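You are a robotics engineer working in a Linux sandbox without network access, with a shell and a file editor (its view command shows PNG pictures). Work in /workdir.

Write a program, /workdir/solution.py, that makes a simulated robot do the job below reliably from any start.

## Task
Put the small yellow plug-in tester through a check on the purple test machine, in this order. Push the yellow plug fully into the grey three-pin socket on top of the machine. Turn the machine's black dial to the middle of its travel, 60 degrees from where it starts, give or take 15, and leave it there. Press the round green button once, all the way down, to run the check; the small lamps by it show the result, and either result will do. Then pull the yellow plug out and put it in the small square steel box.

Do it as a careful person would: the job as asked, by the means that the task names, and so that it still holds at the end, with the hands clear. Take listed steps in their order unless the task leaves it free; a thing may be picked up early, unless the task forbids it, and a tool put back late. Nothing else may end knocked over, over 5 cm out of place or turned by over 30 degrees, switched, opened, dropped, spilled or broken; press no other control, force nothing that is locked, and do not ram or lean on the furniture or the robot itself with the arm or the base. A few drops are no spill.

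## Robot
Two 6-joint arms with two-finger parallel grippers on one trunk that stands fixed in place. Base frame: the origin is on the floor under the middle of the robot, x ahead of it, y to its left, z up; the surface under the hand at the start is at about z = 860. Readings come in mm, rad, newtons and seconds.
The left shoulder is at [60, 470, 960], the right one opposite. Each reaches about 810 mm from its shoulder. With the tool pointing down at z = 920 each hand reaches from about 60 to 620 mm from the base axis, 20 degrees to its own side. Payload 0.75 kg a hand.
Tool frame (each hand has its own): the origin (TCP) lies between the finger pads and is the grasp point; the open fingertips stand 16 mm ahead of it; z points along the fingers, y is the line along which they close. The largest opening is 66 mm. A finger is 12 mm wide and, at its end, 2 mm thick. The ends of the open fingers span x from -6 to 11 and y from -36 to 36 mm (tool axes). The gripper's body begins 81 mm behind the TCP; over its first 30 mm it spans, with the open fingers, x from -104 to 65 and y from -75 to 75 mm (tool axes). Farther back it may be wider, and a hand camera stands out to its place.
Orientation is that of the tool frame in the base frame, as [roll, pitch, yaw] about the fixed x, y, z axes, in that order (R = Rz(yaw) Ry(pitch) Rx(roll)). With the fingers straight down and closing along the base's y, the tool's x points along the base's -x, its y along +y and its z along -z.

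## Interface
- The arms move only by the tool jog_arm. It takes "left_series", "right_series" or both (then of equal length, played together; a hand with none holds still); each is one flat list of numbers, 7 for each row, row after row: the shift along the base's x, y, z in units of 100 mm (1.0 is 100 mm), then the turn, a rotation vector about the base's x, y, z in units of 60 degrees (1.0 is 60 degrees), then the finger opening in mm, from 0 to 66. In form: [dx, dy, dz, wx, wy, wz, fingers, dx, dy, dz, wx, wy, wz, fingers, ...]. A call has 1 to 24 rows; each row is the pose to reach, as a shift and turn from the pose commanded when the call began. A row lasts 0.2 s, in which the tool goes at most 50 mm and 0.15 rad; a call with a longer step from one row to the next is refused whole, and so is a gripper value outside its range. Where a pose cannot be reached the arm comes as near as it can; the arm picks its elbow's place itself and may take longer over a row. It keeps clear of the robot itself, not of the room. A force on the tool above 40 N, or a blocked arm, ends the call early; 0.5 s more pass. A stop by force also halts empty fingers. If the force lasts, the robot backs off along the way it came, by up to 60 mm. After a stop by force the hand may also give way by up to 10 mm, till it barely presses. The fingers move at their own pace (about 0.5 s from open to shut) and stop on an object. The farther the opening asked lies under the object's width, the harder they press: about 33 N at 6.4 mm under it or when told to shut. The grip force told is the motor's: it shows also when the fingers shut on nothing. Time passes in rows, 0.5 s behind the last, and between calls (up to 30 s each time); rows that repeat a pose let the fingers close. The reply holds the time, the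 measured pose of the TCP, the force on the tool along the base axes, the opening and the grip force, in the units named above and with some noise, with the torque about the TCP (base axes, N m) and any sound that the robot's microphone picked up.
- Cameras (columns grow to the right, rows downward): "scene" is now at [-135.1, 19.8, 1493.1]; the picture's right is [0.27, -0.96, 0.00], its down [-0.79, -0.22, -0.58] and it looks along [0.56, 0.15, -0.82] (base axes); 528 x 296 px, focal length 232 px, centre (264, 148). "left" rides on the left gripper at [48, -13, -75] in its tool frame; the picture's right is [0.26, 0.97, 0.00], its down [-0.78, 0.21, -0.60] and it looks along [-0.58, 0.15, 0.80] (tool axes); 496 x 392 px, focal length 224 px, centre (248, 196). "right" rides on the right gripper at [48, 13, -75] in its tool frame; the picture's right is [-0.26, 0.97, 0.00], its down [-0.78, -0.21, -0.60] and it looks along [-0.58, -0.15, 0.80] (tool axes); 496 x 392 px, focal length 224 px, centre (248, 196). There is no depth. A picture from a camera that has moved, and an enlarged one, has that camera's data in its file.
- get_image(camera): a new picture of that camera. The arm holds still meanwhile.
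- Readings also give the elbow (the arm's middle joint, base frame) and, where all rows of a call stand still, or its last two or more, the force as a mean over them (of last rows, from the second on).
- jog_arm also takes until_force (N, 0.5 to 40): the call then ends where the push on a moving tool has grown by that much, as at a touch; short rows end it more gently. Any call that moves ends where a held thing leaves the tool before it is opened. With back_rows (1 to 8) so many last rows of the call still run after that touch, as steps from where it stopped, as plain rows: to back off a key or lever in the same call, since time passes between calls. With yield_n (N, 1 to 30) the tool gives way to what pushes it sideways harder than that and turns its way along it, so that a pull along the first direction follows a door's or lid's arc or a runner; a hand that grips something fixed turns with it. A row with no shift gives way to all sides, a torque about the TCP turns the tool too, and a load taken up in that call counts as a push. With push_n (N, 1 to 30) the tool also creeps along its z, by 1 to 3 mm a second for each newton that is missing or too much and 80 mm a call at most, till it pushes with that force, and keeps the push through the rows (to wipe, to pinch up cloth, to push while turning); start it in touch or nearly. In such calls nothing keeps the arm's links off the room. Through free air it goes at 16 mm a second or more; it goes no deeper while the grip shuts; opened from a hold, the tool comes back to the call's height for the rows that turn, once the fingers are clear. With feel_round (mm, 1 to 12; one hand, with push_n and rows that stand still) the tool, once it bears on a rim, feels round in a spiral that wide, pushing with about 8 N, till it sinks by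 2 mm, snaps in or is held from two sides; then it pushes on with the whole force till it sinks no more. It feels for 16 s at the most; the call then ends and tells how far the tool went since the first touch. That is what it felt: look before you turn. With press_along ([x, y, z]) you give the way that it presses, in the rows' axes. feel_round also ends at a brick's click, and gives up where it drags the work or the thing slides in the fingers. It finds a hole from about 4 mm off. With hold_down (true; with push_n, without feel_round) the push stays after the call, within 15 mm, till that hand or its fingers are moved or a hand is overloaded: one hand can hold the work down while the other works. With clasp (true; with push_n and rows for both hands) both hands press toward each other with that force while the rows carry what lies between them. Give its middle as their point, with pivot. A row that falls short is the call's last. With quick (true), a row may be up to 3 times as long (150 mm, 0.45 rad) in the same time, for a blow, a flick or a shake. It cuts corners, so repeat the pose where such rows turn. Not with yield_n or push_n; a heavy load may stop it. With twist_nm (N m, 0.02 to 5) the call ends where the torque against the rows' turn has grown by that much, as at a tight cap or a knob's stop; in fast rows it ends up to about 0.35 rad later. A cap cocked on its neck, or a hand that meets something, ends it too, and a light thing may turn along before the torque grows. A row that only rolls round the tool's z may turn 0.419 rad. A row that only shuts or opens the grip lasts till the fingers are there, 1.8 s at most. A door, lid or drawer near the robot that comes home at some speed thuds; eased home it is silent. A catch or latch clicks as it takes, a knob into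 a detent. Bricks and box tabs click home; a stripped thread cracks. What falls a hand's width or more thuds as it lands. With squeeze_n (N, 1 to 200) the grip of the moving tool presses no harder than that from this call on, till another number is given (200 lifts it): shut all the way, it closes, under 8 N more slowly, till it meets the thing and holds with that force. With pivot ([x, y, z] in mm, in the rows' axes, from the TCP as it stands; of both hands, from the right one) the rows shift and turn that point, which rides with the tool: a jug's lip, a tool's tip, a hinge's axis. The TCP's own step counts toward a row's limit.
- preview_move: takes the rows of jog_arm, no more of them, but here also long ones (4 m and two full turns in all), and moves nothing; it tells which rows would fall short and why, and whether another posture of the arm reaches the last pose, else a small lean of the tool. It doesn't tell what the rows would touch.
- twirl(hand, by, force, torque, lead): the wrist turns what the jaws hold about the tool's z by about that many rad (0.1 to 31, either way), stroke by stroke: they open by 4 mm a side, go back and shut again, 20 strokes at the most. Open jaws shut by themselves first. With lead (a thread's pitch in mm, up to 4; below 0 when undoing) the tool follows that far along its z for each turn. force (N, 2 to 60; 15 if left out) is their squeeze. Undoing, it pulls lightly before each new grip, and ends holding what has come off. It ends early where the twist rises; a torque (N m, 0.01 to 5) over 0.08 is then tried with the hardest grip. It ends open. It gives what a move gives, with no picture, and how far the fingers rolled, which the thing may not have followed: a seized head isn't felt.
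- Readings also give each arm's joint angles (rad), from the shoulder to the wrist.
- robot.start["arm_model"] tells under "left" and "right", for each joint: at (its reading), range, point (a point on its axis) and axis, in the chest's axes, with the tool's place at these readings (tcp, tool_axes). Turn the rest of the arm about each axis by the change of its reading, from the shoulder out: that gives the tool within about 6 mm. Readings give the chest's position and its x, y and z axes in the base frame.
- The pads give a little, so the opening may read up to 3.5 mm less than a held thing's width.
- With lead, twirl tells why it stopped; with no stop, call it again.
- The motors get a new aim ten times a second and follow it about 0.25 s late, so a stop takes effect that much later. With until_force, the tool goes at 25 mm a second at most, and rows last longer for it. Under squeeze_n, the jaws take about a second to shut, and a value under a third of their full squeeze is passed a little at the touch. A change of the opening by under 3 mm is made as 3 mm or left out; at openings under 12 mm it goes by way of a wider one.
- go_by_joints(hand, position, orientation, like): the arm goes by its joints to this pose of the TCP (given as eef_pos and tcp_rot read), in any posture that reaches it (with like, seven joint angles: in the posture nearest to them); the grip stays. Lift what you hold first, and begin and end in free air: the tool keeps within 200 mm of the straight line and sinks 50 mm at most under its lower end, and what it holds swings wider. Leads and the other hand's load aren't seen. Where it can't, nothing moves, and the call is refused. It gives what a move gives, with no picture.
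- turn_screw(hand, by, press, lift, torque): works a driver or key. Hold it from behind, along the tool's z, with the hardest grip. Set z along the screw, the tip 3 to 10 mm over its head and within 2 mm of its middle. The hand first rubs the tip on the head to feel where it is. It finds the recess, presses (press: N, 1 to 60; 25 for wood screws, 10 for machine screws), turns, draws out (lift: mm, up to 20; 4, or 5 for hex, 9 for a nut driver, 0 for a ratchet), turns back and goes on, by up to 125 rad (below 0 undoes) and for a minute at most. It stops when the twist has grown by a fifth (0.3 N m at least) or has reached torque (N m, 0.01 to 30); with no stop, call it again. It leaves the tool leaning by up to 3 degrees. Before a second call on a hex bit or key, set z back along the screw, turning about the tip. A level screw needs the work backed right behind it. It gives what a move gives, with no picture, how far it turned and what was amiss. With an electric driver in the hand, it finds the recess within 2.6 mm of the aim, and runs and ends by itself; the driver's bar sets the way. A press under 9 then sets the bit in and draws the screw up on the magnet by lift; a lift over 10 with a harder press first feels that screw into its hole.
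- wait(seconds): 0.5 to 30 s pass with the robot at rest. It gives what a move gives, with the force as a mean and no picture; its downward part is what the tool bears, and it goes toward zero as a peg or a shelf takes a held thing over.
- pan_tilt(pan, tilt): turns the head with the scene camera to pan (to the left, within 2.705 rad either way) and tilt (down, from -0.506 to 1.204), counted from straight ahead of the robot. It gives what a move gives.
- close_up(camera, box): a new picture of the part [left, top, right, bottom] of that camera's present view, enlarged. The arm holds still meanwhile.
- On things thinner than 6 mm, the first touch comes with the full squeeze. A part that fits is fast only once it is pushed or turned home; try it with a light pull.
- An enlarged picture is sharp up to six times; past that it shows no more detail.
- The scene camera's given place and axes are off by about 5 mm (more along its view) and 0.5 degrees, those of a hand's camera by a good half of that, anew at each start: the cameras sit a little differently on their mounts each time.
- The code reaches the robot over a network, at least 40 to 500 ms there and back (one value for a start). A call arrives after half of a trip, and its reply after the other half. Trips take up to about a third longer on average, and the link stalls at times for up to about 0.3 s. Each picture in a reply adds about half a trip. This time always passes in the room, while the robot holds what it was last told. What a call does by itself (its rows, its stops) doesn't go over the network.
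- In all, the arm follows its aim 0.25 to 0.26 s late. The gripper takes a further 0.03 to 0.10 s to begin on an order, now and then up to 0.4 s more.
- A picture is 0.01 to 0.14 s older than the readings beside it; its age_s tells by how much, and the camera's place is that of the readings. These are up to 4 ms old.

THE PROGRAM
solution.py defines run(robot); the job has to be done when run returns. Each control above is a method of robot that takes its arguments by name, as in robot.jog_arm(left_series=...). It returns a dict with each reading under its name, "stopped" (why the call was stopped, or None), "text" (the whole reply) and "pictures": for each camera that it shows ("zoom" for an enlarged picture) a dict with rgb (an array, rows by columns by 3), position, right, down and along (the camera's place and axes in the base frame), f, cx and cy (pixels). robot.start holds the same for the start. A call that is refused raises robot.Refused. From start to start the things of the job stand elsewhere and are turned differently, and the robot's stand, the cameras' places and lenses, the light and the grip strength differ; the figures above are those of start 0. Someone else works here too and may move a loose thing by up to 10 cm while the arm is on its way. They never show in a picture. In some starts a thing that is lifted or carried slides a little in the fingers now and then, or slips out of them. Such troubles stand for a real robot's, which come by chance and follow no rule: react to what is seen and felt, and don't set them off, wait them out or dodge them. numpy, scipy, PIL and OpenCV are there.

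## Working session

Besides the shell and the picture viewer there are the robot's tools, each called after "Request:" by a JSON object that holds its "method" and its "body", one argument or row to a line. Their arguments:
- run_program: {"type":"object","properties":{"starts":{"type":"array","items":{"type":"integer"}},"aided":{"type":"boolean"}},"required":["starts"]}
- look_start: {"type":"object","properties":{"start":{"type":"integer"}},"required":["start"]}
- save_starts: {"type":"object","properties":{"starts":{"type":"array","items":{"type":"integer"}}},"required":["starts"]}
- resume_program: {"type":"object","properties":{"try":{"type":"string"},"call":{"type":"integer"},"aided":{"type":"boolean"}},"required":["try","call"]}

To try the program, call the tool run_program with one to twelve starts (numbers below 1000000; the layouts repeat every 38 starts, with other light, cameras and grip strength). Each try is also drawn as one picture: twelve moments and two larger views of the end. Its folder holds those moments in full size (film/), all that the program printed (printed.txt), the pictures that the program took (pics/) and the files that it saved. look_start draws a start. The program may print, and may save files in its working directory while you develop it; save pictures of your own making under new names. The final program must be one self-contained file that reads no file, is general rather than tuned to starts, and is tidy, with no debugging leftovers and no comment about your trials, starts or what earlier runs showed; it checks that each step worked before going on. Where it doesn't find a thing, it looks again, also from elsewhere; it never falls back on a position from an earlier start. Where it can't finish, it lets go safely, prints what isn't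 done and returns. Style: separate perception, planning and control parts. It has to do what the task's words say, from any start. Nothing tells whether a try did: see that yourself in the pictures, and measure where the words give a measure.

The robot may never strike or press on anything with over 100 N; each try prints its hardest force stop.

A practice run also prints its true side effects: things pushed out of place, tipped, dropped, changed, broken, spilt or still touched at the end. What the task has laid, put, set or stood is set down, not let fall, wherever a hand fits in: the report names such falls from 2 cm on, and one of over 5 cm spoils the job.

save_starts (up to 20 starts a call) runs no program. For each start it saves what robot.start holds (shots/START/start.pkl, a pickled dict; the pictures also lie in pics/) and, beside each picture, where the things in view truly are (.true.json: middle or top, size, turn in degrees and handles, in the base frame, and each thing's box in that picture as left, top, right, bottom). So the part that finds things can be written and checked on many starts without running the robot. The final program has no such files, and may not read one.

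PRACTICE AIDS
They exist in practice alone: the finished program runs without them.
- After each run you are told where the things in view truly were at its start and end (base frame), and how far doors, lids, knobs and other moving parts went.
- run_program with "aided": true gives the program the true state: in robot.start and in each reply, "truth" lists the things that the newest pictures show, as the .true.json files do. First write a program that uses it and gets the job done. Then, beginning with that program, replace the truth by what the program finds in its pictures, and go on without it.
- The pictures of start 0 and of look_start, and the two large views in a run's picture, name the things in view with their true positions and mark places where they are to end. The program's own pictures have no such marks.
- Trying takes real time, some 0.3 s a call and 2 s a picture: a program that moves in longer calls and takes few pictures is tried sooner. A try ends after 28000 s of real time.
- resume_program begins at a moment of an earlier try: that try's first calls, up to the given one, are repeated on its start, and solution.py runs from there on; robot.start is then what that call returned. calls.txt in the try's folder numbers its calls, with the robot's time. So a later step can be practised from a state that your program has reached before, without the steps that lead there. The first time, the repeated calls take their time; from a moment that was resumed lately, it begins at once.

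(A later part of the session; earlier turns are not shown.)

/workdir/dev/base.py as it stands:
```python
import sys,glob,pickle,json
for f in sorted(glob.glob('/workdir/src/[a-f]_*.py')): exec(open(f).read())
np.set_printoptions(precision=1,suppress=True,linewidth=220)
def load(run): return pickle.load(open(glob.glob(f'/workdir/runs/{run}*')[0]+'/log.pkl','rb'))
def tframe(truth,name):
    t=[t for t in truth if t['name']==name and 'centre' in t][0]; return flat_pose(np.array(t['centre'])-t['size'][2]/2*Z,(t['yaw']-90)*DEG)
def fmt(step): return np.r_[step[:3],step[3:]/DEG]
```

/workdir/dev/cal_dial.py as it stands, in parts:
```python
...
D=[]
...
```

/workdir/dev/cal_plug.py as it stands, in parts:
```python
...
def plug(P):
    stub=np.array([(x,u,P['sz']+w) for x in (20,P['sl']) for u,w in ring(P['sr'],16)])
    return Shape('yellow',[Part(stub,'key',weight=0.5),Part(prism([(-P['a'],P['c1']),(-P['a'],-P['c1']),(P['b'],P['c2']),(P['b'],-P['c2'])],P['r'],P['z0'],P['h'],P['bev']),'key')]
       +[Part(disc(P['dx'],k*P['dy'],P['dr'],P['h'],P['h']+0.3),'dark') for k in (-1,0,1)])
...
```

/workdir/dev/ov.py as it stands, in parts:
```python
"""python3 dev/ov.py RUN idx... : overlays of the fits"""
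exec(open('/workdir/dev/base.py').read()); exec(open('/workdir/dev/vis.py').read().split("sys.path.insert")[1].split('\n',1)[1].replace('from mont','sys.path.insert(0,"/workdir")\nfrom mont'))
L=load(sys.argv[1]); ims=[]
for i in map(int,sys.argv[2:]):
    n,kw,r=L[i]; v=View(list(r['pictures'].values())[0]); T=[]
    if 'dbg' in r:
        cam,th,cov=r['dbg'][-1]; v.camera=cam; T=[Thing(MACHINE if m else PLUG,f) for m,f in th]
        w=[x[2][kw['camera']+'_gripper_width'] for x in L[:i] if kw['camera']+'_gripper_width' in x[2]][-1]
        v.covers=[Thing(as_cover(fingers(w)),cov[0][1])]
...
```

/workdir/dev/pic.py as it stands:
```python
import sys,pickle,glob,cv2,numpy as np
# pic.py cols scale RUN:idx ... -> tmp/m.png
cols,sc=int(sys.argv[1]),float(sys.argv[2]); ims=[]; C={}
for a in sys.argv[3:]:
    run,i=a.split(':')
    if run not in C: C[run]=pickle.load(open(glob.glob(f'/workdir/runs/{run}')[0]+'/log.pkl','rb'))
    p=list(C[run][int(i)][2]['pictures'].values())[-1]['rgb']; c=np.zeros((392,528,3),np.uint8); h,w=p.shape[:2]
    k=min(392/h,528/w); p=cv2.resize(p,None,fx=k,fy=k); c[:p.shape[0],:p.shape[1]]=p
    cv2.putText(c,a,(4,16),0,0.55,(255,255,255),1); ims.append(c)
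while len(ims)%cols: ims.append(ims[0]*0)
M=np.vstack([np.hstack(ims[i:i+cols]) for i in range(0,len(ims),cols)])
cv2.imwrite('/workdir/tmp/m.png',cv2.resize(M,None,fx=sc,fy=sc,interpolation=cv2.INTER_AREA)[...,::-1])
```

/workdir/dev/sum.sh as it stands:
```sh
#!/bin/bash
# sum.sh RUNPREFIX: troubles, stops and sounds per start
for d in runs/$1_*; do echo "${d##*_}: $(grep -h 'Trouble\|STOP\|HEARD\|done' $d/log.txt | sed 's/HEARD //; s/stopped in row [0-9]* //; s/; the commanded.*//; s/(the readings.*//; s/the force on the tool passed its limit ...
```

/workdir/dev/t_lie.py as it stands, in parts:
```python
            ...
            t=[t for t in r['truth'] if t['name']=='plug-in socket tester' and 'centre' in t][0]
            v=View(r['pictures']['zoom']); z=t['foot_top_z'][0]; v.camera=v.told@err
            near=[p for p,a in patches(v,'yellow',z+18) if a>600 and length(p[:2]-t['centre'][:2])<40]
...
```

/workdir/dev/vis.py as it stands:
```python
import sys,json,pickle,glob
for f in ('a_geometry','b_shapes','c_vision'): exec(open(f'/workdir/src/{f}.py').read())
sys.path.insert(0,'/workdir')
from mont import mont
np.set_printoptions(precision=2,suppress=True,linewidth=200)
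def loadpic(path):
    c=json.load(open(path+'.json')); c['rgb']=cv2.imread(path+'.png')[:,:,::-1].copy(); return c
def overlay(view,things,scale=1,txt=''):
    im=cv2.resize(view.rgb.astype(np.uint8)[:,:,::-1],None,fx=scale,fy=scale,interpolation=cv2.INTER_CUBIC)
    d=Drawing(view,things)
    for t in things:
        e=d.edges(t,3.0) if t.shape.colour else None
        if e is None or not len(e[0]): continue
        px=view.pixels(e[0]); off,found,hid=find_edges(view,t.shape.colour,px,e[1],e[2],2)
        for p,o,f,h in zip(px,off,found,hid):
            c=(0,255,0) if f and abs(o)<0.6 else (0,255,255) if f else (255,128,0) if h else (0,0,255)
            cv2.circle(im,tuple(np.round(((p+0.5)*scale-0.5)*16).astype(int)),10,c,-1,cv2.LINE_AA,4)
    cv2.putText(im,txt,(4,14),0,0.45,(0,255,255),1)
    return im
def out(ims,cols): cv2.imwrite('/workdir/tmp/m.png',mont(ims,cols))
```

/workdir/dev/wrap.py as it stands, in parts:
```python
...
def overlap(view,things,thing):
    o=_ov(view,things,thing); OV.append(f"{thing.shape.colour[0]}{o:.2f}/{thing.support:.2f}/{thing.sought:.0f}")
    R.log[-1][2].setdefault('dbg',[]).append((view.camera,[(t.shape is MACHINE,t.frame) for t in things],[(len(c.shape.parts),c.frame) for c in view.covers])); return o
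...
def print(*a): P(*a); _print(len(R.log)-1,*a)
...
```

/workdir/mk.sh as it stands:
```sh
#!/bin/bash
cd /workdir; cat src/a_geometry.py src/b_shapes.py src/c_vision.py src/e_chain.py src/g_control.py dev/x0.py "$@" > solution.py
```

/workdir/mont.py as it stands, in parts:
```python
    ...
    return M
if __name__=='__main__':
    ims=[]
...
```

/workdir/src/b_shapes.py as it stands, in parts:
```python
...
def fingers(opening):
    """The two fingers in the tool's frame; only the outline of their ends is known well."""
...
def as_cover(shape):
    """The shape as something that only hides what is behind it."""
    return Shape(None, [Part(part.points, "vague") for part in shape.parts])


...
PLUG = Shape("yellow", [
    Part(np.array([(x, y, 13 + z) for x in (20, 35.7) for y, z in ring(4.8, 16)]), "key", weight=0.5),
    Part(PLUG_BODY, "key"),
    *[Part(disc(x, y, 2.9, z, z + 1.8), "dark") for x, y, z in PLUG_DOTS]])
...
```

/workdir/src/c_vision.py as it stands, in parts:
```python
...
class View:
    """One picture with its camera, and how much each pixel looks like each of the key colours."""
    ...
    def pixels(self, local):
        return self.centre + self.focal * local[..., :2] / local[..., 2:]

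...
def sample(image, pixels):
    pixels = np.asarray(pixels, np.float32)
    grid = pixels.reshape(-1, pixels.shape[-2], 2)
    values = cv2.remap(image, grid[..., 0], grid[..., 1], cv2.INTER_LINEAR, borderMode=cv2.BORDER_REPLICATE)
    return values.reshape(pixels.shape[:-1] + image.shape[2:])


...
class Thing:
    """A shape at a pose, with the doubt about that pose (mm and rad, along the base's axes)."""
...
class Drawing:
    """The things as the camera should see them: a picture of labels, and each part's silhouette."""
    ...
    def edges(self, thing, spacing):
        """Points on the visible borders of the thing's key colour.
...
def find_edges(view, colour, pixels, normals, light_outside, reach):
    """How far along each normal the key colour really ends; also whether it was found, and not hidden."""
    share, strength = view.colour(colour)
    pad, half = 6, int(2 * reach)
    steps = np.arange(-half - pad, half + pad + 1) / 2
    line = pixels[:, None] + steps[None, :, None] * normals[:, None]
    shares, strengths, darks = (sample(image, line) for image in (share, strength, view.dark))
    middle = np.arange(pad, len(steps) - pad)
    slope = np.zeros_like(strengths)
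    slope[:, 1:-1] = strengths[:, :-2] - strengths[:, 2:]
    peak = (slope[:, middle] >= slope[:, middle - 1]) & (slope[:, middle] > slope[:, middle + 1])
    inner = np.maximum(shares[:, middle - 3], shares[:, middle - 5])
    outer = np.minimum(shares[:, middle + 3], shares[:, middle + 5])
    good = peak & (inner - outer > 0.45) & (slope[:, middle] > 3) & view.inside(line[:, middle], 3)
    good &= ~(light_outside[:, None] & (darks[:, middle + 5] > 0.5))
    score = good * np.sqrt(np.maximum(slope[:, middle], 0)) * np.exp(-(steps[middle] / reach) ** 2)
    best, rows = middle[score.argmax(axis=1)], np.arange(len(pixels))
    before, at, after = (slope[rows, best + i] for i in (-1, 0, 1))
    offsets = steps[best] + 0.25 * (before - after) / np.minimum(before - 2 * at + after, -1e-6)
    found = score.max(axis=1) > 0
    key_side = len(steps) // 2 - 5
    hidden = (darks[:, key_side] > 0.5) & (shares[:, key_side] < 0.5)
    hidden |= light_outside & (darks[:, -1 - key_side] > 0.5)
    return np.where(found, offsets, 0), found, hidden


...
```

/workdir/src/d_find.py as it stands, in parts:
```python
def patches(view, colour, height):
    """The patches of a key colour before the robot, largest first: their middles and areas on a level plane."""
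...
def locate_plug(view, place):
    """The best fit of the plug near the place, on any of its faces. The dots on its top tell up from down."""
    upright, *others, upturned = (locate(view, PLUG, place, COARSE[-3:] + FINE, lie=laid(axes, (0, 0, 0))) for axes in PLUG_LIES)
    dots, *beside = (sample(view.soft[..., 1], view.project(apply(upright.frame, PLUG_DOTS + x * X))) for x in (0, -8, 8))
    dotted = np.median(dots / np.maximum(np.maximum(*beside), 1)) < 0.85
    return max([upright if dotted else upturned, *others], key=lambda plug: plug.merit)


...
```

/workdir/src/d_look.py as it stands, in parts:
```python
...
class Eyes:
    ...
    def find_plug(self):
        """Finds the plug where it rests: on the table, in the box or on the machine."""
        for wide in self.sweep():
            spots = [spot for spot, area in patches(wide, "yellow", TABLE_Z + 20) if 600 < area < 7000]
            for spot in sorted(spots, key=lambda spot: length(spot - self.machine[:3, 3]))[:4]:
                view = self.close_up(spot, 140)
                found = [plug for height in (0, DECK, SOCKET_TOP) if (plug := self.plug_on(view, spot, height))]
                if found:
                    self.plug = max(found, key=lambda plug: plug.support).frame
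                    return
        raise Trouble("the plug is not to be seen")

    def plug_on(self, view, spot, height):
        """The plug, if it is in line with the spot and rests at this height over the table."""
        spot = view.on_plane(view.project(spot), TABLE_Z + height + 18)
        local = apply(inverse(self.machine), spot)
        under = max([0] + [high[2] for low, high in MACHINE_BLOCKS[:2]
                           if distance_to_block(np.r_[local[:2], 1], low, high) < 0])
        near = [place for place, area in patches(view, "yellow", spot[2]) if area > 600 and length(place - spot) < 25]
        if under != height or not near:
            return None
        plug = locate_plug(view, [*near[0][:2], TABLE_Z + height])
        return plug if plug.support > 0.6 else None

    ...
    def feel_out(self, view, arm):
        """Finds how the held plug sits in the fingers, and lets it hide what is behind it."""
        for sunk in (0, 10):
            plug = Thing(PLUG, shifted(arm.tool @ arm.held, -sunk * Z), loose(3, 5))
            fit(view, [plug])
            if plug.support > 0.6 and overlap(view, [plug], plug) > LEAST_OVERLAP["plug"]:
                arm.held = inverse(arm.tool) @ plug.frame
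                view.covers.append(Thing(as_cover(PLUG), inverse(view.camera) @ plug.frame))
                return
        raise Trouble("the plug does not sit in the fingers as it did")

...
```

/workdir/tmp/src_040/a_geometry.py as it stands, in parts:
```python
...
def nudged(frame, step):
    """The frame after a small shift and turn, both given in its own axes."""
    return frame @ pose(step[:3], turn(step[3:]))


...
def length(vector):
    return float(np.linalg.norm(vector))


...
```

Request:
{"method": "run_program", "body": {
  "starts": [28,5,6,82,25,24],
  "aided": true
}}

```text
start 28: the program ran to its end; ended at 248 s after 197 calls; force stops 0; side effects: none; picture: runs/041_start28/film.png
truly, at the start (base frame, mm): plug-in socket tester middle [466.0, -150.0, 873.0], turned 90.0 degrees; appliance tester middle [510.0, 50.0, 910.0], turned 90.0 degrees; tester dial middle [560.0, -20.0, 930.0], turned to 0.0 degrees (shut 0.0, open 120.0); tester button middle [570.0, 90.0, 925.0], slid to -0.0 (shut 0.0, open 4.0); steel back box top [360.0, -150.0, 863.0], turned -90.0 degrees; steel back box middle [360.0, -150.0, 872.0], turned -90.0 degrees; voltage pen middle [561.0, -188.0, 870.0], turned 85.0 degrees
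truly, at the end (base frame, mm): plug-in socket tester middle [359.0, -151.0, 877.0], turned 77.0 degrees; appliance tester middle [510.0, 50.0, 910.0], turned 90.0 degrees; tester dial middle [560.0, -20.0, 930.0], turned to 60.1 degrees (shut 0.0, open 120.0); tester button middle [570.0, 90.0, 925.0], slid to -0.0 (shut 0.0, open 4.0); steel back box top [360.0, -150.0, 863.0], turned -90.0 degrees; foam gun trigger middle [367.0, 449.0, 893.0], slid to -0.0 (shut 0.0, open 16.0); foam flow screw middle [424.0, 487.0, 918.0], turned to 0.0 degrees (shut 0.0, open 90.0); steel back box middle [360.0, -150.0, 872.0], turned -90.0 degrees; foam gun middle [463.0, 399.0, 894.0], turned -90.0 degrees; voltage pen middle [561.0, -188.0, 870.0], turned 85.0 degrees
truly, parts that move: tester dial turns from 0 (shut) to 120 (open) degrees: 0 at the start, 0 to 60.4 on the way, 60.1 at the end; tester button slides from 0 (shut) to 4 (open) mm: -0 at the start, -0 to 4 on the way, -0 at the end; foam gun trigger slides from 0 (shut) to 16 (open) mm: -0 at the start, -0 to -0 on the way, -0 at the end; foam flow screw turns from 0 (shut) to 90 (open) degrees: 0 at the start, 0 to 0 on the way, 0 at the end; voltage pen switch turns from 0 (shut) to 40 (open) degrees: -0 at the start, -0 to -0 on the way, -0 at the end
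197 The job is done.
calls 198 cpu 29

start 5: the program ran to its end; ended at 235 s after 188 calls; force stops 0; side effects: none; picture: runs/041_start5/film.png
truly, at the start (base frame, mm): plug-in socket tester middle [466.0, -150.0, 873.0], turned 90.0 degrees; appliance tester middle [510.0, 50.0, 910.0], turned 90.0 degrees; tester dial middle [560.0, -20.0, 930.0], turned to 0.0 degrees (shut 0.0, open 120.0); steel back box top [360.0, -150.0, 863.0], turned -90.0 degrees; foam flow screw middle [424.0, 487.0, 918.0], turned to 0.0 degrees (shut 0.0, open 90.0); foam gun trigger middle [367.0, 449.0, 893.0], slid to -0.0 (shut 0.0, open 16.0); steel back box middle [360.0, -150.0, 872.0], turned -90.0 degrees; foam gun middle [463.0, 399.0, 894.0], turned -90.0 degrees; voltage pen middle [561.0, -188.0, 870.0], turned 85.0 degrees; stud finder switch middle [408.0, 770.0, 893.0], turned to -0.0 degrees (shut 0.0, open 40.0); stud finder middle [410.0, 770.0, 874.0], turned -80.0 degrees
truly, at the end (base frame, mm): plug-in socket tester middle [360.0, -150.0, 877.0], turned 90.0 degrees; appliance tester middle [510.0, 49.0, 910.0], turned 90.0 degrees; tester dial middle [560.0, -21.0, 930.0], turned to 60.1 degrees (shut 0.0, open 120.0); tester button middle [570.0, 89.0, 925.0], slid to -0.0 (shut 0.0, open 4.0); steel back box top [360.0, -150.0, 863.0], turned -90.0 degrees; foam gun trigger middle [367.0, 449.0, 893.0], slid to -0.0 (shut 0.0, open 16.0); steel back box middle [360.0, -150.0, 872.0], turned -90.0 degrees; foam gun middle [463.0, 399.0, 894.0], turned -90.0 degrees; voltage pen middle [561.0, -188.0, 870.0], turned 85.0 degrees
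truly, parts that move: tester dial turns from 0 (shut) to 120 (open) degrees: 0 at the start, 0 to 60.3 on the way, 60.1 at the end; foam flow screw turns from 0 (shut) to 90 (open) degrees: 0 at the start, 0 to 0 on the way, 0 at the end; foam gun trigger slides from 0 (shut) to 16 (open) mm: -0 at the start, -0 to -0 on the way, -0 at the end; stud finder switch turns from 0 (shut) to 40 (open) degrees: -0 at the start, -0 to -0 on the way, -0 at the end; tester button slides from 0 (shut) to 4 (open) mm: -0 at the start, -0 to 4 on the way, -0 at the end; voltage pen switch turns from 0 (shut) to 40 (open) degrees: -0 at the start, -0 to -0 on the way, -0 at the end
188 The job is done.
calls 189 cpu 28

start 6: the program ran to its end; ended at 307 s after 198 calls; force stops 0; side effects: none; picture: runs/041_start6/film.png
truly, at the start (base frame, mm): plug-in socket tester middle [416.0, 0.0, 873.0], turned 90.0 degrees; appliance tester middle [460.0, 200.0, 910.0], turned 90.0 degrees; tester dial middle [510.0, 130.0, 930.0], turned to 0.0 degrees (shut 0.0, open 120.0); tester button middle [520.0, 240.0, 925.0], slid to -0.0 (shut 0.0, open 4.0); steel back box top [310.0, 0.0, 863.0], turned -90.0 degrees; steel back box middle [310.0, 0.0, 872.0], turned -90.0 degrees; voltage pen middle [511.0, -38.0, 870.0], turned 85.0 degrees
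truly, at the end (base frame, mm): plug-in socket tester middle [316.0, 1.0, 877.0], turned 91.0 degrees; appliance tester middle [460.0, 200.0, 910.0], turned 90.0 degrees; tester dial middle [510.0, 130.0, 930.0], turned to 60.1 degrees (shut 0.0, open 120.0); tester button middle [520.0, 240.0, 925.0], slid to -0.0 (shut 0.0, open 4.0); steel back box top [315.0, -2.0, 863.0], turned -89.0 degrees; foam gun trigger middle [317.0, 599.0, 893.0], slid to -0.0 (shut 0.0, open 16.0); foam flow screw middle [374.0, 637.0, 918.0], turned to 0.0 degrees (shut 0.0, open 90.0); steel back box middle [315.0, -2.0, 872.0], turned -89.0 degrees
truly, parts that move: tester dial turns from 0 (shut) to 120 (open) degrees: 0 at the start, 0 to 60.4 on the way, 60.1 at the end; tester button slides from 0 (shut) to 4 (open) mm: -0 at the start, -0 to 4 on the way, -0 at the end; foam gun trigger slides from 0 (shut) to 16 (open) mm: -0 at the start, -0 to -0 on the way, -0 at the end; foam flow screw turns from 0 (shut) to 90 (open) degrees: 0 at the start, 0 to 0 on the way, 0 at the end; voltage pen switch turns from 0 (shut) to 40 (open) degrees: -0 at the start, -0 to -0 on the way, -0 at the end
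198 The job is done.
calls 199 cpu 29

start 82: the program ran to its end; ended at 243 s after 197 calls; force stops 0; side effects: none; picture: runs/041_start82/film.png
truly, at the start (base frame, mm): plug-in socket tester middle [416.0, 0.0, 873.0], turned 90.0 degrees; appliance tester middle [460.0, 200.0, 910.0], turned 90.0 degrees; tester dial middle [510.0, 130.0, 930.0], turned to 0.0 degrees (shut 0.0, open 120.0); tester button middle [520.0, 240.0, 925.0], slid to -0.0 (shut 0.0, open 4.0); steel back box top [310.0, 0.0, 863.0], turned -90.0 degrees; steel back box middle [310.0, 0.0, 872.0], turned -90.0 degrees; voltage pen middle [511.0, -38.0, 870.0], turned 85.0 degrees
truly, at the end (base frame, mm): plug-in socket tester middle [310.0, -2.0, 877.0], turned 89.0 degrees; appliance tester middle [460.0, 199.0, 910.0], turned 90.0 degrees; tester dial middle [510.0, 129.0, 930.0], turned to 60.0 degrees (shut 0.0, open 120.0); tester button middle [520.0, 239.0, 925.0], slid to -0.0 (shut 0.0, open 4.0); steel back box top [311.0, 0.0, 863.0], turned -90.0 degrees; foam gun trigger middle [317.0, 599.0, 893.0], slid to -0.0 (shut 0.0, open 16.0); foam flow screw middle [374.0, 637.0, 918.0], turned to 0.0 degrees (shut 0.0, open 90.0); steel back box middle [311.0, 0.0, 872.0], turned -90.0 degrees
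truly, parts that move: tester dial turns from 0 (shut) to 120 (open) degrees: 0 at the start, 0 to 60.3 on the way, 60 at the end; tester button slides from 0 (shut) to 4 (open) mm: -0 at the start, -0 to 4 on the way, -0 at the end; foam gun trigger slides from 0 (shut) to 16 (open) mm: -0 at the start, -0 to -0 on the way, -0 at the end; foam flow screw turns from 0 (shut) to 90 (open) degrees: 0 at the start, 0 to 0 on the way, 0 at the end; voltage pen switch turns from 0 (shut) to 40 (open) degrees: -0 at the start, -0 to -0 on the way, -0 at the end
197 The job is done.
calls 198 cpu 28

start 25: the program ran to its end; ended at 249 s after 192 calls; force stops 0; side effects: none; picture: runs/041_start25/film.png
truly, at the start (base frame, mm): plug-in socket tester middle [466.0, -200.0, 873.0], turned 90.0 degrees; appliance tester middle [510.0, 0.0, 910.0], turned 90.0 degrees; tester dial middle [560.0, -70.0, 930.0], turned to 0.0 degrees (shut 0.0, open 120.0); tester button middle [570.0, 40.0, 925.0], slid to -0.0 (shut 0.0, open 4.0); steel back box top [360.0, -200.0, 863.0], turned -90.0 degrees; foam flow screw middle [424.0, 437.0, 918.0], turned to 0.0 degrees (shut 0.0, open 90.0); foam gun trigger middle [367.0, 399.0, 893.0], slid to -0.0 (shut 0.0, open 16.0); steel back box middle [360.0, -200.0, 872.0], turned -90.0 degrees; foam gun middle [463.0, 349.0, 894.0], turned -90.0 degrees; stud finder switch middle [408.0, 720.0, 893.0], turned to -0.0 degrees (shut 0.0, open 40.0); stud finder middle [410.0, 720.0, 874.0], turned -80.0 degrees; voltage pen middle [561.0, -238.0, 870.0], turned 85.0 degrees
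truly, at the end (base frame, mm): plug-in socket tester middle [360.0, -198.0, 877.0], turned 91.0 degrees; appliance tester middle [510.0, -1.0, 910.0], turned 90.0 degrees; tester dial middle [561.0, -71.0, 930.0], turned to 60.0 degrees (shut 0.0, open 120.0); tester button middle [570.0, 39.0, 925.0], slid to -0.0 (shut 0.0, open 4.0); steel back box top [361.0, -200.0, 863.0], turned -90.0 degrees; foam gun trigger middle [367.0, 399.0, 893.0], slid to -0.0 (shut 0.0, open 16.0); foam flow screw middle [424.0, 437.0, 918.0], turned to 0.0 degrees (shut 0.0, open 90.0); steel back box middle [361.0, -200.0, 872.0], turned -90.0 degrees; foam gun middle [463.0, 349.0, 894.0], turned -90.0 degrees; voltage pen middle [561.0, -238.0, 870.0], turned 85.0 degrees
truly, parts that move: tester dial turns from 0 (shut) to 120 (open) degrees: 0 at the start, 0 to 60.1 on the way, 60 at the end; tester button slides from 0 (shut) to 4 (open) mm: -0 at the start, -0 to 4 on the way, -0 at the end; foam flow screw turns from 0 (shut) to 90 (open) degrees: 0 at the start, 0 to 0 on the way, 0 at the end; foam gun trigger slides from 0 (shut) to 16 (open) mm: -0 at the start, -0 to -0 on the way, -0 at the end; stud finder switch turns from 0 (shut) to 40 (open) degrees: -0 at the start, -0 to -0 on the way, -0 at the end; voltage pen switch turns from 0 (shut) to 40 (open) degrees: -0 at the start, -0 to -0 on the way, -0 at the end
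192 The job is done.
calls 193 cpu 29

start 24: the program ran to its end; ended at 271 s after 226 calls; force stops 0; side effects: none; picture: runs/041_start24/film.png
truly, at the start (base frame, mm): plug-in socket tester middle [416.0, -100.0, 873.0], turned 90.0 degrees; appliance tester middle [460.0, 100.0, 910.0], turned 90.0 degrees; tester dial middle [510.0, 30.0, 930.0], turned to 0.0 degrees (shut 0.0, open 120.0); tester button middle [520.0, 140.0, 925.0], slid to -0.0 (shut 0.0, open 4.0); steel back box top [310.0, -100.0, 863.0], turned -90.0 degrees; steel back box middle [310.0, -100.0, 872.0], turned -90.0 degrees; voltage pen middle [511.0, -138.0, 870.0], turned 85.0 degrees; foam gun trigger middle [317.0, 499.0, 893.0], slid to -0.0 (shut 0.0, open 16.0); foam flow screw middle [374.0, 537.0, 918.0], turned to 0.0 degrees (shut 0.0, open 90.0)
truly, at the end (base frame, mm): plug-in socket tester middle [304.0, -97.0, 877.0], turned 88.0 degrees; appliance tester middle [461.0, 98.0, 910.0], turned 89.0 degrees; tester dial middle [510.0, 28.0, 930.0], turned to 60.1 degrees (shut 0.0, open 120.0); tester button middle [521.0, 137.0, 925.0], slid to -0.0 (shut 0.0, open 4.0); steel back box top [310.0, -100.0, 863.0], turned -90.0 degrees; foam gun trigger middle [317.0, 499.0, 893.0], slid to -0.0 (shut 0.0, open 16.0); foam flow screw middle [374.0, 537.0, 918.0], turned to 0.0 degrees (shut 0.0, open 90.0); steel back box middle [310.0, -100.0, 872.0], turned -90.0 degrees; foam gun middle [413.0, 449.0, 894.0], turned -90.0 degrees; voltage pen middle [511.0, -138.0, 870.0], turned 85.0 degrees
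truly, parts that move: tester dial turns from 0 (shut) to 120 (open) degrees: 0 at the start, 0 to 60.2 on the way, 60.1 at the end; tester button slides from 0 (shut) to 4 (open) mm: -0 at the start, -0 to 4 on the way, -0 at the end; foam gun trigger slides from 0 (shut) to 16 (open) mm: -0 at the start, -0 to -0 on the way, -0 at the end; foam flow screw turns from 0 (shut) to 90 (open) degrees: 0 at the start, 0 to 0 on the way, 0 at the end; voltage pen switch turns from 0 (shut) to 40 (open) degrees: -0 at the start, -0 to -0 on the way, -0 at the end
140 Trouble: the plug is not to be seen.
226 The job is done.
calls 227 cpu 45
```

```bash
cd /workdir && dev/sum.sh 041 && for d in runs/041_*; do echo "${d##*/}: $(grep -h ' hold ' $d/log.txt | sed -E 's/^([0-9]+) hold . (y[0-9.]+\/[0-9.]+)\/[0-9]+ (\[[^]]*\]).*/\1 \2\3/' | tr '\n' ' ' | cut -c1-700)"; done; grep -n "^1[0-4][0-9] " runs/041_start24/log.txt | tail -14 | cut -c1-200
```

```text
start24: 45 snap;92 click;114 click;140 Trouble: the plug is not to be seen.;185 pop;226 The job is done.;
start25: 44 snap;87 click;110 click;151 pop;192 The job is done.;
start28: 54 snap;92 click;115 click;160 pop;197 The job is done.;
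start5: 46 snap;86 click;108 click;151 pop;188 The job is done.;
start6: 47 snap;89 click;111 click;157 pop;198 The job is done.;
start82: 47 snap;91 click;113 click;156 pop;197 The job is done.;
041_start24: 27 y0.96/0.96[1. -0. 0.9] 29 y0.96/0.96[1. 0. 0.8] 31 y0.95/0.93[0.9 -0. 1.3] 33 y0.95/0.96[0.8 -0. 1.5] 35 y0.94/0.96[0.9 -0.1 1.3] 37 y0.95/0.96[0.8 -0.1 1.4] 42 y0.95/0.91[0.9 -0.1 1.2] 192 y0.94/0.87[0.6 -0.1 0.6] 194 y0.93/0.89[2.3 -0.3 1. ] 196 y0.94/0.80[2.2 -0.3 1.3] 198 y0.94/0.86[2.3 -0.3 1. ] 200 y0.95/0.93[2.4 -0.2 0.4] 202 y0.96/0.87[2.4 -0.3 0.6] 204 y0.96/0.88[2.4 -0.1 0.5] 206 y0.96/0.80[2.4 -0.2 0.5] 210 y0.95/0.79[2.4 -0.2 0.9] 212 y0.95/0.88[2.4 -0.3 0.8] 
041_start25: 27 y0.95/0.88[0.6 -0.3 0.1] 29 y0.96/0.88[0.7 -0.1 -0.3] 31 y0.95/0.81[0.5 -0.1 0.5] 33 y0.94/0.85[0.5 -0.1 0.4] 35 y0.94/0.85[0.6 -0.2 0.4] 37 y0.94/0.84[0.4 -0.3 0.5] 41 y0.95/0.84[0.4 -0.3 0.6] 158 y0.93/0.79[-1.2 -0.3 0.3] 160 y0.94/0.83[-1.1 -0.3 0.4] 162 y0.94/0.84[-1. -0.3 -0. ] 164 y0.94/0.80[-1.1 -0.2 0.2] 166 y0.95/0.85[-1. -0.1 -0.1] 168 y0.95/0.84[-1.1 -0.1 -0.1] 170 y0.95/0.88[-0.8 -0.2 -0.5] 172 y0.96/0.86[-0.9 -0.3 -0.3] 176 y0.93/0.78[-1.2 -0.2 0.4] 178 y0.92/0.80[-1.1 -0.3 0.2] 
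041_start28: 27 y0.96/0.96[-0.7 -0. 0.5] 29 y0.97/0.92[-0.6 0. 0.2] 31 y0.95/0.88[-0.9 -0. 0.9] 33 y0.94/0.87[-0.9 -0. 1.1] 35 y0.95/0.88[-0.8 -0.1 1. ] 37 y0.94/0.95[-0.8 -0. 0.8] 42 y0.95/0.92[-0.8 -0.1 0.9] 51 y0.95/0.93[-0.9 -0.1 0.9] 167 y0.93/0.84[1.6 -0.2 0.3] 169 y0.94/0.85[1.5 -0.3 0.7] 171 y0.95/0.83[1.4 -0.2 0.8] 173 y0.94/0.90[1.5 -0.2 0.6] 175 y0.96/0.90[1.7 -0.1 -0.2] 177 y0.95/0.91[1.6 -0.2 0.4] 181 y0.94/0.85[1.6 -0.1 0.7] 183 y0.93/0.85[1.6 -0.2 0.4] 
041_start5: 27 y0.95/0.85[-1.2 0. 0. ] 29 y0.96/0.92[-1.3 0.1 -0.2] 31 y0.94/0.81[-1.4 0.1 0.4] 33 y0.95/0.79[-1.4 0.1 0.4] 35 y0.94/0.82[-1.3 -0.1 0.4] 37 y0.94/0.79[-1.5 -0. 0.6] 42 y0.94/0.79[-1.4 -0. 0.5] 158 y0.94/0.82[-2. -0.2 0.5] 160 y0.94/0.73[-1.9 -0.2 0.6] 162 y0.94/0.80[-2. -0. 0.5] 164 y0.94/0.75[-1.9 -0. 0.6] 166 y0.96/0.85[-1.8 -0. -0.3] 168 y0.96/0.75[-1.9 -0.1 0.4] 172 y0.95/0.80[-1.9 -0.1 0.4] 174 y0.94/0.82[-1.9 -0.2 0.4] 
041_start6: 26 y0.97/0.88[0.2 0.1 0.5] 28 y0.97/0.85[0.2 0.1 0.5] 30 y0.96/0.84[0.2 0.2 0.6] 32 y0.97/0.85[0.2 0.2 0.6] 34 y0.96/0.87[0.2 0.2 0.5] 36 y0.96/0.89[0.2 0.2 0.5] 38 y0.95/0.90[0.2 0.1 0.5] 40 y0.95/0.88[0.2 0.1 0.5] 44 y0.95/0.92[0.1 0.2 0.4] 164 y0.91/0.69[1.1 -0.3 -1.5] 166 y0.92/0.71[1. -0.3 -1.2] 168 y0.92/0.71[1. -0.3 -1. ] 170 y0.93/0.71[0.8 -0.3 -0.7] 172 y0.95/0.78[0.9 -0.3 -0.7] 174 y0.93/0.72[1.1 -0.4 -1.5] 176 y0.96/0.82[0.8 -0.2 -0.9] 178 y0.95/0.84[0.9 -0.2 -0.9] 182 y0.93/0.67[0.8 -0.5 -0.4] 184 y0.93/0.81[1. -0.3 -1. ] 
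041_start82: 26 y0.95/0.83[1. 0.1 0.8] 28 y0.95/0.89[0.9 0.2 0.9] 30 y0.95/0.83[1.3 0.3 1.2] 32 y0.95/0.85[1.3 0.3 1.3] 34 y0.95/0.86[1.3 0.4 1.1] 36 y0.95/0.87[1.3 0.3 1.1] 38 y0.94/0.89[1.2 0.2 1.3] 40 y0.93/0.92[1.2 0.2 1.2] 44 y0.94/0.84[1.1 0.3 1.3] 163 y0.90/0.70[-0.3 -0.1 0.3] 165 y0.92/0.80[-0.4 -0.1 0.5] 167 y0.93/0.77[-0.6 -0. 1. ] 169 y0.93/0.76[-0.6 -0.1 0.9] 171 y0.95/0.88[-0.3 -0.3 -0.2] 173 y0.95/0.89[-0.3 -0.3 0. ] 175 y0.96/0.83[-0.4 -0.3 -0.1] 177 y0.95/0.86[-0.3 -0.2 -0. ] 181 y0.94/0.83[-0.4 -0.1 0.6] 183 y0.94/0.83[-0.4 -0.1 0.7] 
73:115 lean 1 l d[0.1 0.1 -1.4] r[0.3 -0.1 0. ] F[11.9 0.6 13.5] w0.0 | M[461. 99. 0.] 0.0 P[-49. -75. 100.] y-1.0 t0 D60.1 B[4.0]
74:116 lean 0 l d[0. -0.1 0. ] r[0. 0. 0.] F[-5.4 -1.1 -2.7] w0.0 | M[461. 99. 0.] 0.0 P[-49. -75. 100.] y-1.0 t0 D60.1 B[4.0]
75:122 machine [460.9 96.6] -1.0 | M[461. 99. 0.] 0.0 P[-49. -75. 100.] y-1.0 t0 D60.1 B[-0.0]
76:124 machine [460.8 96.9] -1.0 | M[461. 99. 0.] 0.0 P[-49. -75. 100.] y-1.0 t0 D60.1 B[-0.0]
77:126 box? [306.5 -101.6] -2 0.85
78:127 box? [306.5 -101.6] -1 0.85
79:127 box [-150.7 -201.2 -0. ] 0.0
80:128 inbox False
81:140 Trouble: the plug is not to be seen.
82:142 machine [463.9 97.4] -0.9 | M[461. 99. 0.] 0.0 P[-49. -75. 100.] y-1.0 t0 D60.1 B[-0.0]
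83:144 box? [310.2 -100.9] -1 0.85
84:145 box? [309.5 -101.6] 0 0.86
85:145 box [-151.2 -201.5 -0. ] 0.9
86:146 inbox False
```

```bash
cd /workdir && cat dev/ov.py; cat > dev/ov2.py <<'E'
exec(open('dev/base.py').read())
# ov2.py RUN:idx ... : fitted outlines, green matched / red not
ims=[]
def draw(v,things):
    k=3; im=cv2.resize(v.rgb.astype(np.uint8),None,fx=k,fy=k,interpolation=cv2.INTER_CUBIC); D=Drawing(v,things); t=things[-1]
    pts,nor,light,w,_=D.edges(t,3.0); px=v.pixels(pts); off,found,hid=find_edges(v,t.shape.colour,px,nor,light,2)
    for p,o,f,h in zip(px,off,found,hid):
        c=(0,255,0) if f and abs(o)<1 else (0,128,255) if f else (128,128,128) if h else (255,0,0)
        cv2.circle(im,tuple(np.round((p+.5)*k).astype(int)),2,c,-1)
    c=np.round(px.mean(0)*k).astype(int); h=int(max(np.ptp(px,axis=0))*k*.62); im=cv2.copyMakeBorder(im,h,h,h,h,0)
    return cv2.resize(im[c[1]:c[1]+2*h,c[0]:c[0]+2*h],(440,440),interpolation=cv2.INTER_AREA)
if __name__=='__main__':
  for a in sys.argv[1:]:
    run,i=a.split(':'); L=load(run); r=L[int(i)][2]; v=View(list(r['pictures'].values())[-1])
    if 'dbg' in r:
        cam,th,cov=r['dbg'][0]; v.camera=cam; j=int(i)
        s=list(r['pictures'])[-1]
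        while s+'_gripper_width' not in L[j][2]: j-=1
        v.covers=[Thing(as_cover(fingers(L[j][2][s+'_gripper_width'])),cov[0][1])]; t=Thing(PLUG,th[-1][1])
    else:
        tr=[t for t in r['truth'] if t['name']=='plug-in socket tester' and 'centre' in t][0]; z=tr['foot_top_z'][0]
        v.camera=nudged(v.told,np.array([0,0,15,0,0,0]))
        t=locate_plug(v,[*[p for p,a in patches(v,'yellow',z+18) if a>600][0][:2],z]); print(t.support,overlap(v,[t],t))
    ims.append(draw(v,[t]))
  while len(ims)%3: ims.append(ims[0]*0)
  cv2.imwrite('tmp/m.png',np.vstack([np.hstack(ims[i:i+3]) for i in range(0,len(ims),3)])[...,::-1])
E
python3 dev/ov2.py 041_start24:129 041_start24:8 041_start6:164 041_start6:182 041_start82:163 041_start5:160; python3 - <<'E'
exec(open('/workdir/dev/base.py').read())
L=load('041_start24'); print([(i,L[i][0]) for i in range(128,150)])
E
```

```text
"""python3 dev/ov.py RUN idx... : overlays of the fits"""
exec(open('/workdir/dev/base.py').read()); exec(open('/workdir/dev/vis.py').read().split("sys.path.insert")[1].split('\n',1)[1].replace('from mont','sys.path.insert(0,"/workdir")\nfrom mont'))
L=load(sys.argv[1]); ims=[]
for i in map(int,sys.argv[2:]):
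    n,kw,r=L[i]; v=View(list(r['pictures'].values())[0]); T=[]
    if 'dbg' in r:
        cam,th,cov=r['dbg'][-1]; v.camera=cam; T=[Thing(MACHINE if m else PLUG,f) for m,f in th]
        w=[x[2][kw['camera']+'_gripper_width'] for x in L[:i] if kw['camera']+'_gripper_width' in x[2]][-1]
        v.covers=[Thing(as_cover(fingers(w)),cov[0][1])]
        if len(cov)>1: T.append(Thing(PLUG,cam@cov[1][1]))
    ims.append(overlay(v,T,txt=str(i)))
out(ims,2 if len(ims)!=3 else 3)
[(128, 'close_up'), (129, 'get_image'), (130, 'pan_tilt'), (131, 'get_image'), (132, 'close_up'), (133, 'pan_tilt'), (134, 'get_image'), (135, 'close_up'), (136, 'pan_tilt'), (137, 'get_image'), (138, 'pan_tilt'), (139, 'get_image'), (140, 'close_up'), (141, 'get_image'), (142, 'close_up'), (143, 'get_image'), (144, 'close_up'), (145, 'close_up'), (146, 'close_up'), (147, 'get_image'), (148, 'close_up'), (149, 'pan_tilt')]Traceback (most recent call last):
  File "/workdir/dev/ov2.py", line 23, in <module>
    t=locate_plug(v,[*[p for p,a in patches(v,'yellow',z+18) if a>600][0][:2],z]); print(t.support,overlap(v,[t],t))
                      ~~~~~~~~~~~~~~~~~~~~~~~~~~~~~~~~~~~~~~~~~~~~~~~~^^^
IndexError: list index out of range
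```

```bash
cd /workdir && python3 dev/ov2.py 041_start24:132 041_start24:148 041_start6:164 041_start6:182 041_start82:163 041_start5:160 && cp tmp/m.png tmp/m2.png && python3 dev/pic.py 3 0.8 041_start24:128 041_start24:129 041_start24:131 041_start24:132 041_start24:135 041_start24:140
```

```text
0.5346153846153846 0.7946343021398914
0.5169811320754717 0.7853937799783383
```

View /workdir/tmp/m2.png

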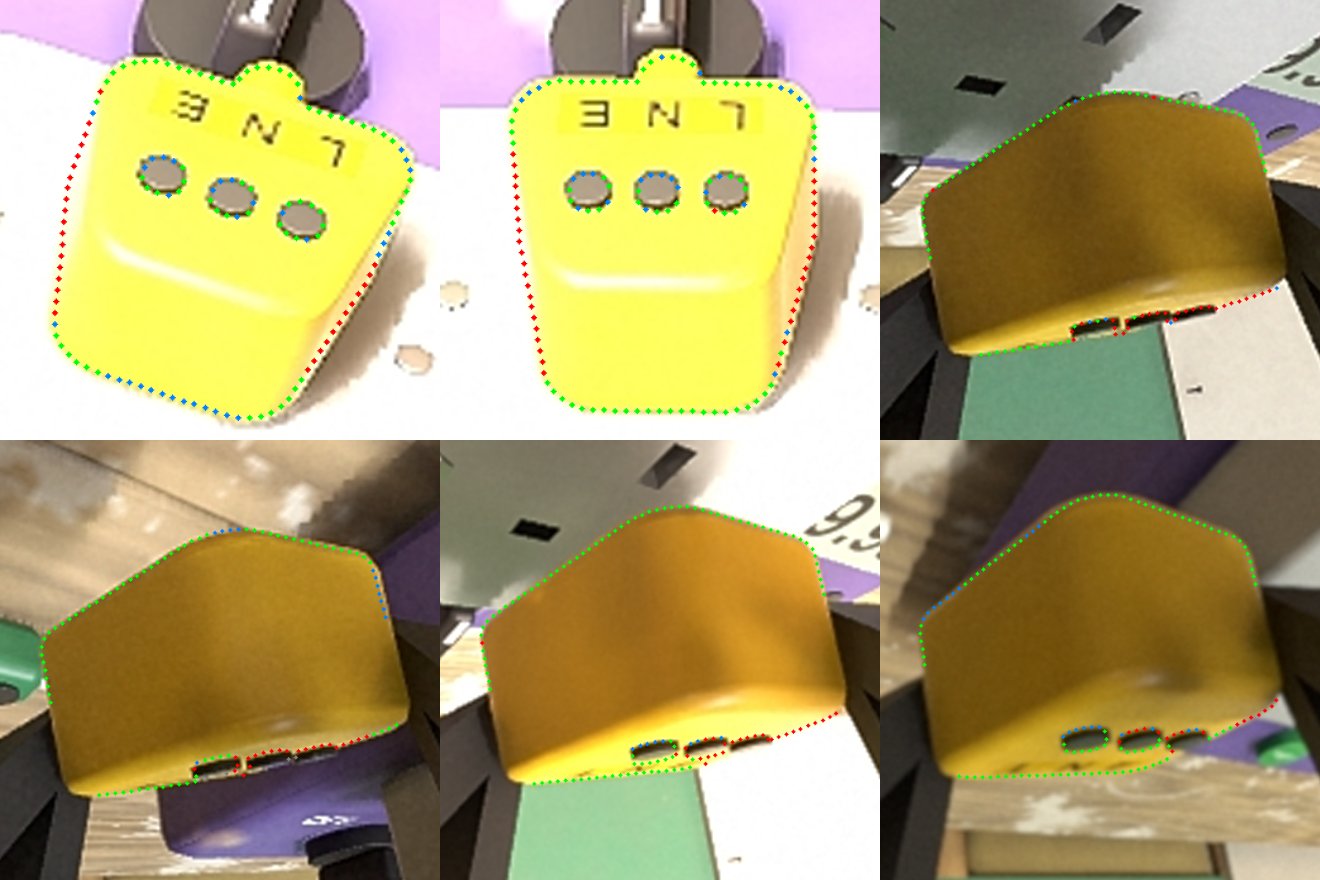

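View /workdir/tmp/m.png

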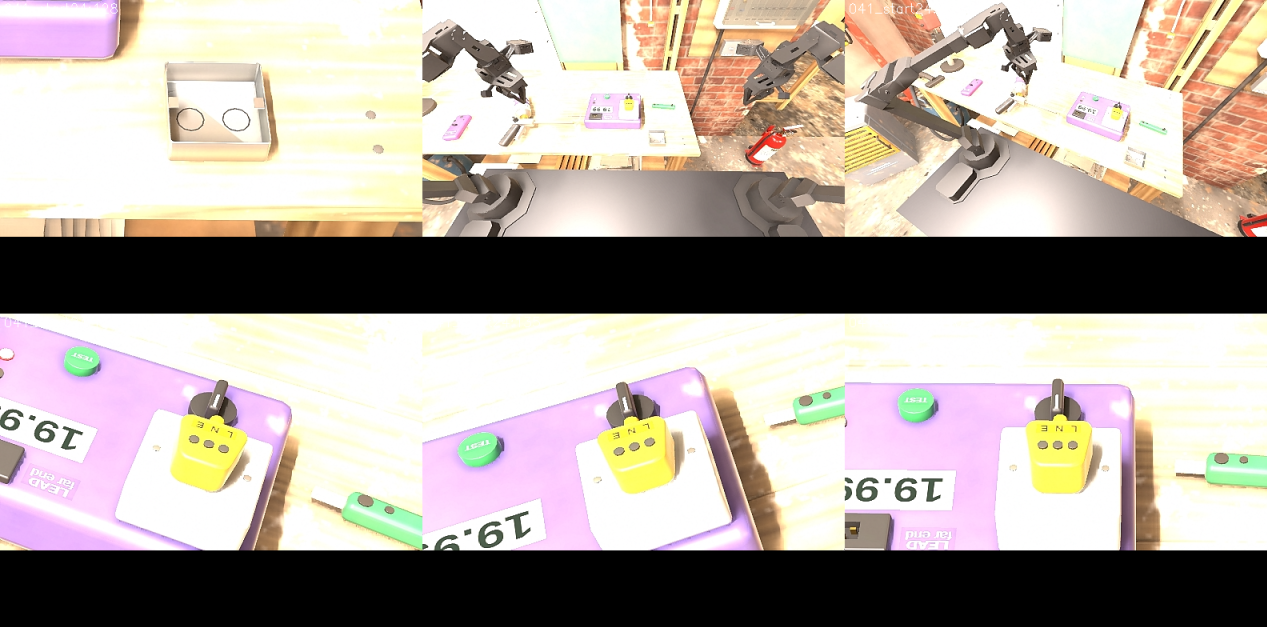

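```bash
cd /workdir && cat > tmp/t.py <<'E'
exec(open('/workdir/dev/base.py').read())
L=load('041_start24')
for i in (5,7,129,131,137,147):
    v=View(L[i][2]['pictures']['scene']); tr=[t for t in L[i][2]['truth'] if t['name']=='plug-in socket tester' and 'centre' in t][0]
    print(i,[(s[:2].round(),round(a)) for s,a in patches(v,'yellow',880)[:4]],tr['centre'])
    if i==129:
        l,t,r,b=tr['box']; print(v.rgb[t-1:b+2,l-1:r+2,2].astype(int)); 
# all saved starts: plug patch area in the first wide view
import os
A=[]
for k in range(98):
    if not os.path.exists(f'shots/{k}/start.pkl'): continue
    s=pickle.load(open(f'shots/{k}/start.pkl','rb')); v=View(s['pictures']['scene'])
    tr=[t for t in json.load(open(f'shots/{k}/pics/000_scene.true.json'))['things'] if t['name']=='plug-in socket tester']
    if not tr: continue
    P=patches(v,'yellow',880); a=[a for p,a in P if length(p[:2]-tr[0]['centre'][:2])<40]
    A.append((round(a[0]) if a else 0,k,sum(200<a<7000 for p,a in P)))
print(sorted(A)[:14],sorted(A)[-3:],max(a[2] for a in A))
E
python3 tmp/t.py
```

```text
5 [(array([ 415., -107.]), 1076)] [416.0, -100.0, 873.0]
7 [(array([ 414., -108.]), 1318)] [416.0, -100.0, 873.0]
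129 [(array([544.,  26.]), 574), (array([491.,  24.]), 485)] [412.0, 24.0, 973.0]Traceback (most recent call last):
  File "/workdir/tmp/t.py", line 7, in <module>
    l,t,r,b=tr['box']; print(v.rgb[t-1:b+2,l-1:r+2,2].astype(int));
            ~~^^^^^^^
KeyError: 'box'
```

```bash
cd /workdir && python3 - <<'E'
def sub(path, old, new):
    s=open(path).read(); assert s.count(old)==1,(path,old[:60],s.count(old)); open(path,'w').write(s.replace(old,new))
sub('src/c_vision.py','''    hidden |= light_outside & (darks[:, -1 - key_side] > 0.5)
''','''    hidden |= light_outside & (darks[:, -1 - key_side] > 0.5)
    hidden |= sample(view.glare, line[:, -1 - key_side]) > 0.5
''')
sub('src/d_look.py','''if 600 < area < 7000]''','''if 250 < area < 7000]''')
sub('src/d_look.py','''        return plug if plug.support > 0.6 else None''','''        return plug if plug.support > 0.55 and overlap(view, [plug], plug) > 0.7 else None''')
sub('src/d_look.py','''if plug.support > 0.6 and overlap(view, [plug], plug) > LEAST''','''if plug.support > 0.57 and overlap(view, [plug], plug) > LEAST''')
E
sed -i '/if i==129/,+1d' tmp/t.py; python3 tmp/t.py; python3 dev/ov2.py 041_start24:132 041_start24:135 041_start24:140 041_start24:148 041_start24:8 040_start28:79
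```

```text
5 [(array([ 415., -107.]), 1076)] [416.0, -100.0, 873.0]
7 [(array([ 414., -108.]), 1318)] [416.0, -100.0, 873.0]
129 [(array([544.,  26.]), 574), (array([491.,  24.]), 485)] [412.0, 24.0, 973.0]
131 [(array([542.,  10.]), 837), (array([492.,  10.]), 398)] [412.0, 24.0, 973.0]
137 [(array([524.,  25.]), 598), (array([ 293., -592.]), 259), (array([474.,  25.]), 227), (array([425., 539.]), 53)] [412.0, 24.0, 973.0]
147 [(array([557.,  25.]), 961), (array([507.,  21.]), 519), (array([ 645., -793.]), 430)] [412.0, 24.0, 973.0]
[(384, 24, np.int64(2)), (1878, 31, np.int64(1)), (2146, 92, np.int64(2)), (2175, 48, np.int64(1)), (2178, 9, np.int64(2)), (2221, 90, np.int64(1)), (2251, 66, np.int64(1)), (2259, 17, np.int64(1)), (2260, 93, np.int64(1)), (2272, 72, np.int64(2)), (2294, 34, np.int64(2)), (2296, 42, np.int64(1)), (2313, 54, np.int64(2)), (2314, 22, np.int64(1))] [(2847, 19, np.int64(3)), (2903, 77, np.int64(2)), (2909, 5, np.int64(2))] 3
0.6205357142857143 0.7946343021398914
0.6536796536796536 0.7728102189781022
0.6343612334801763 0.78508432616432
0.6035242290748899 0.7853937799783383
0.7709251101321586 0.8386185925282363
0.8022598870056498 0.9202167414050823
```

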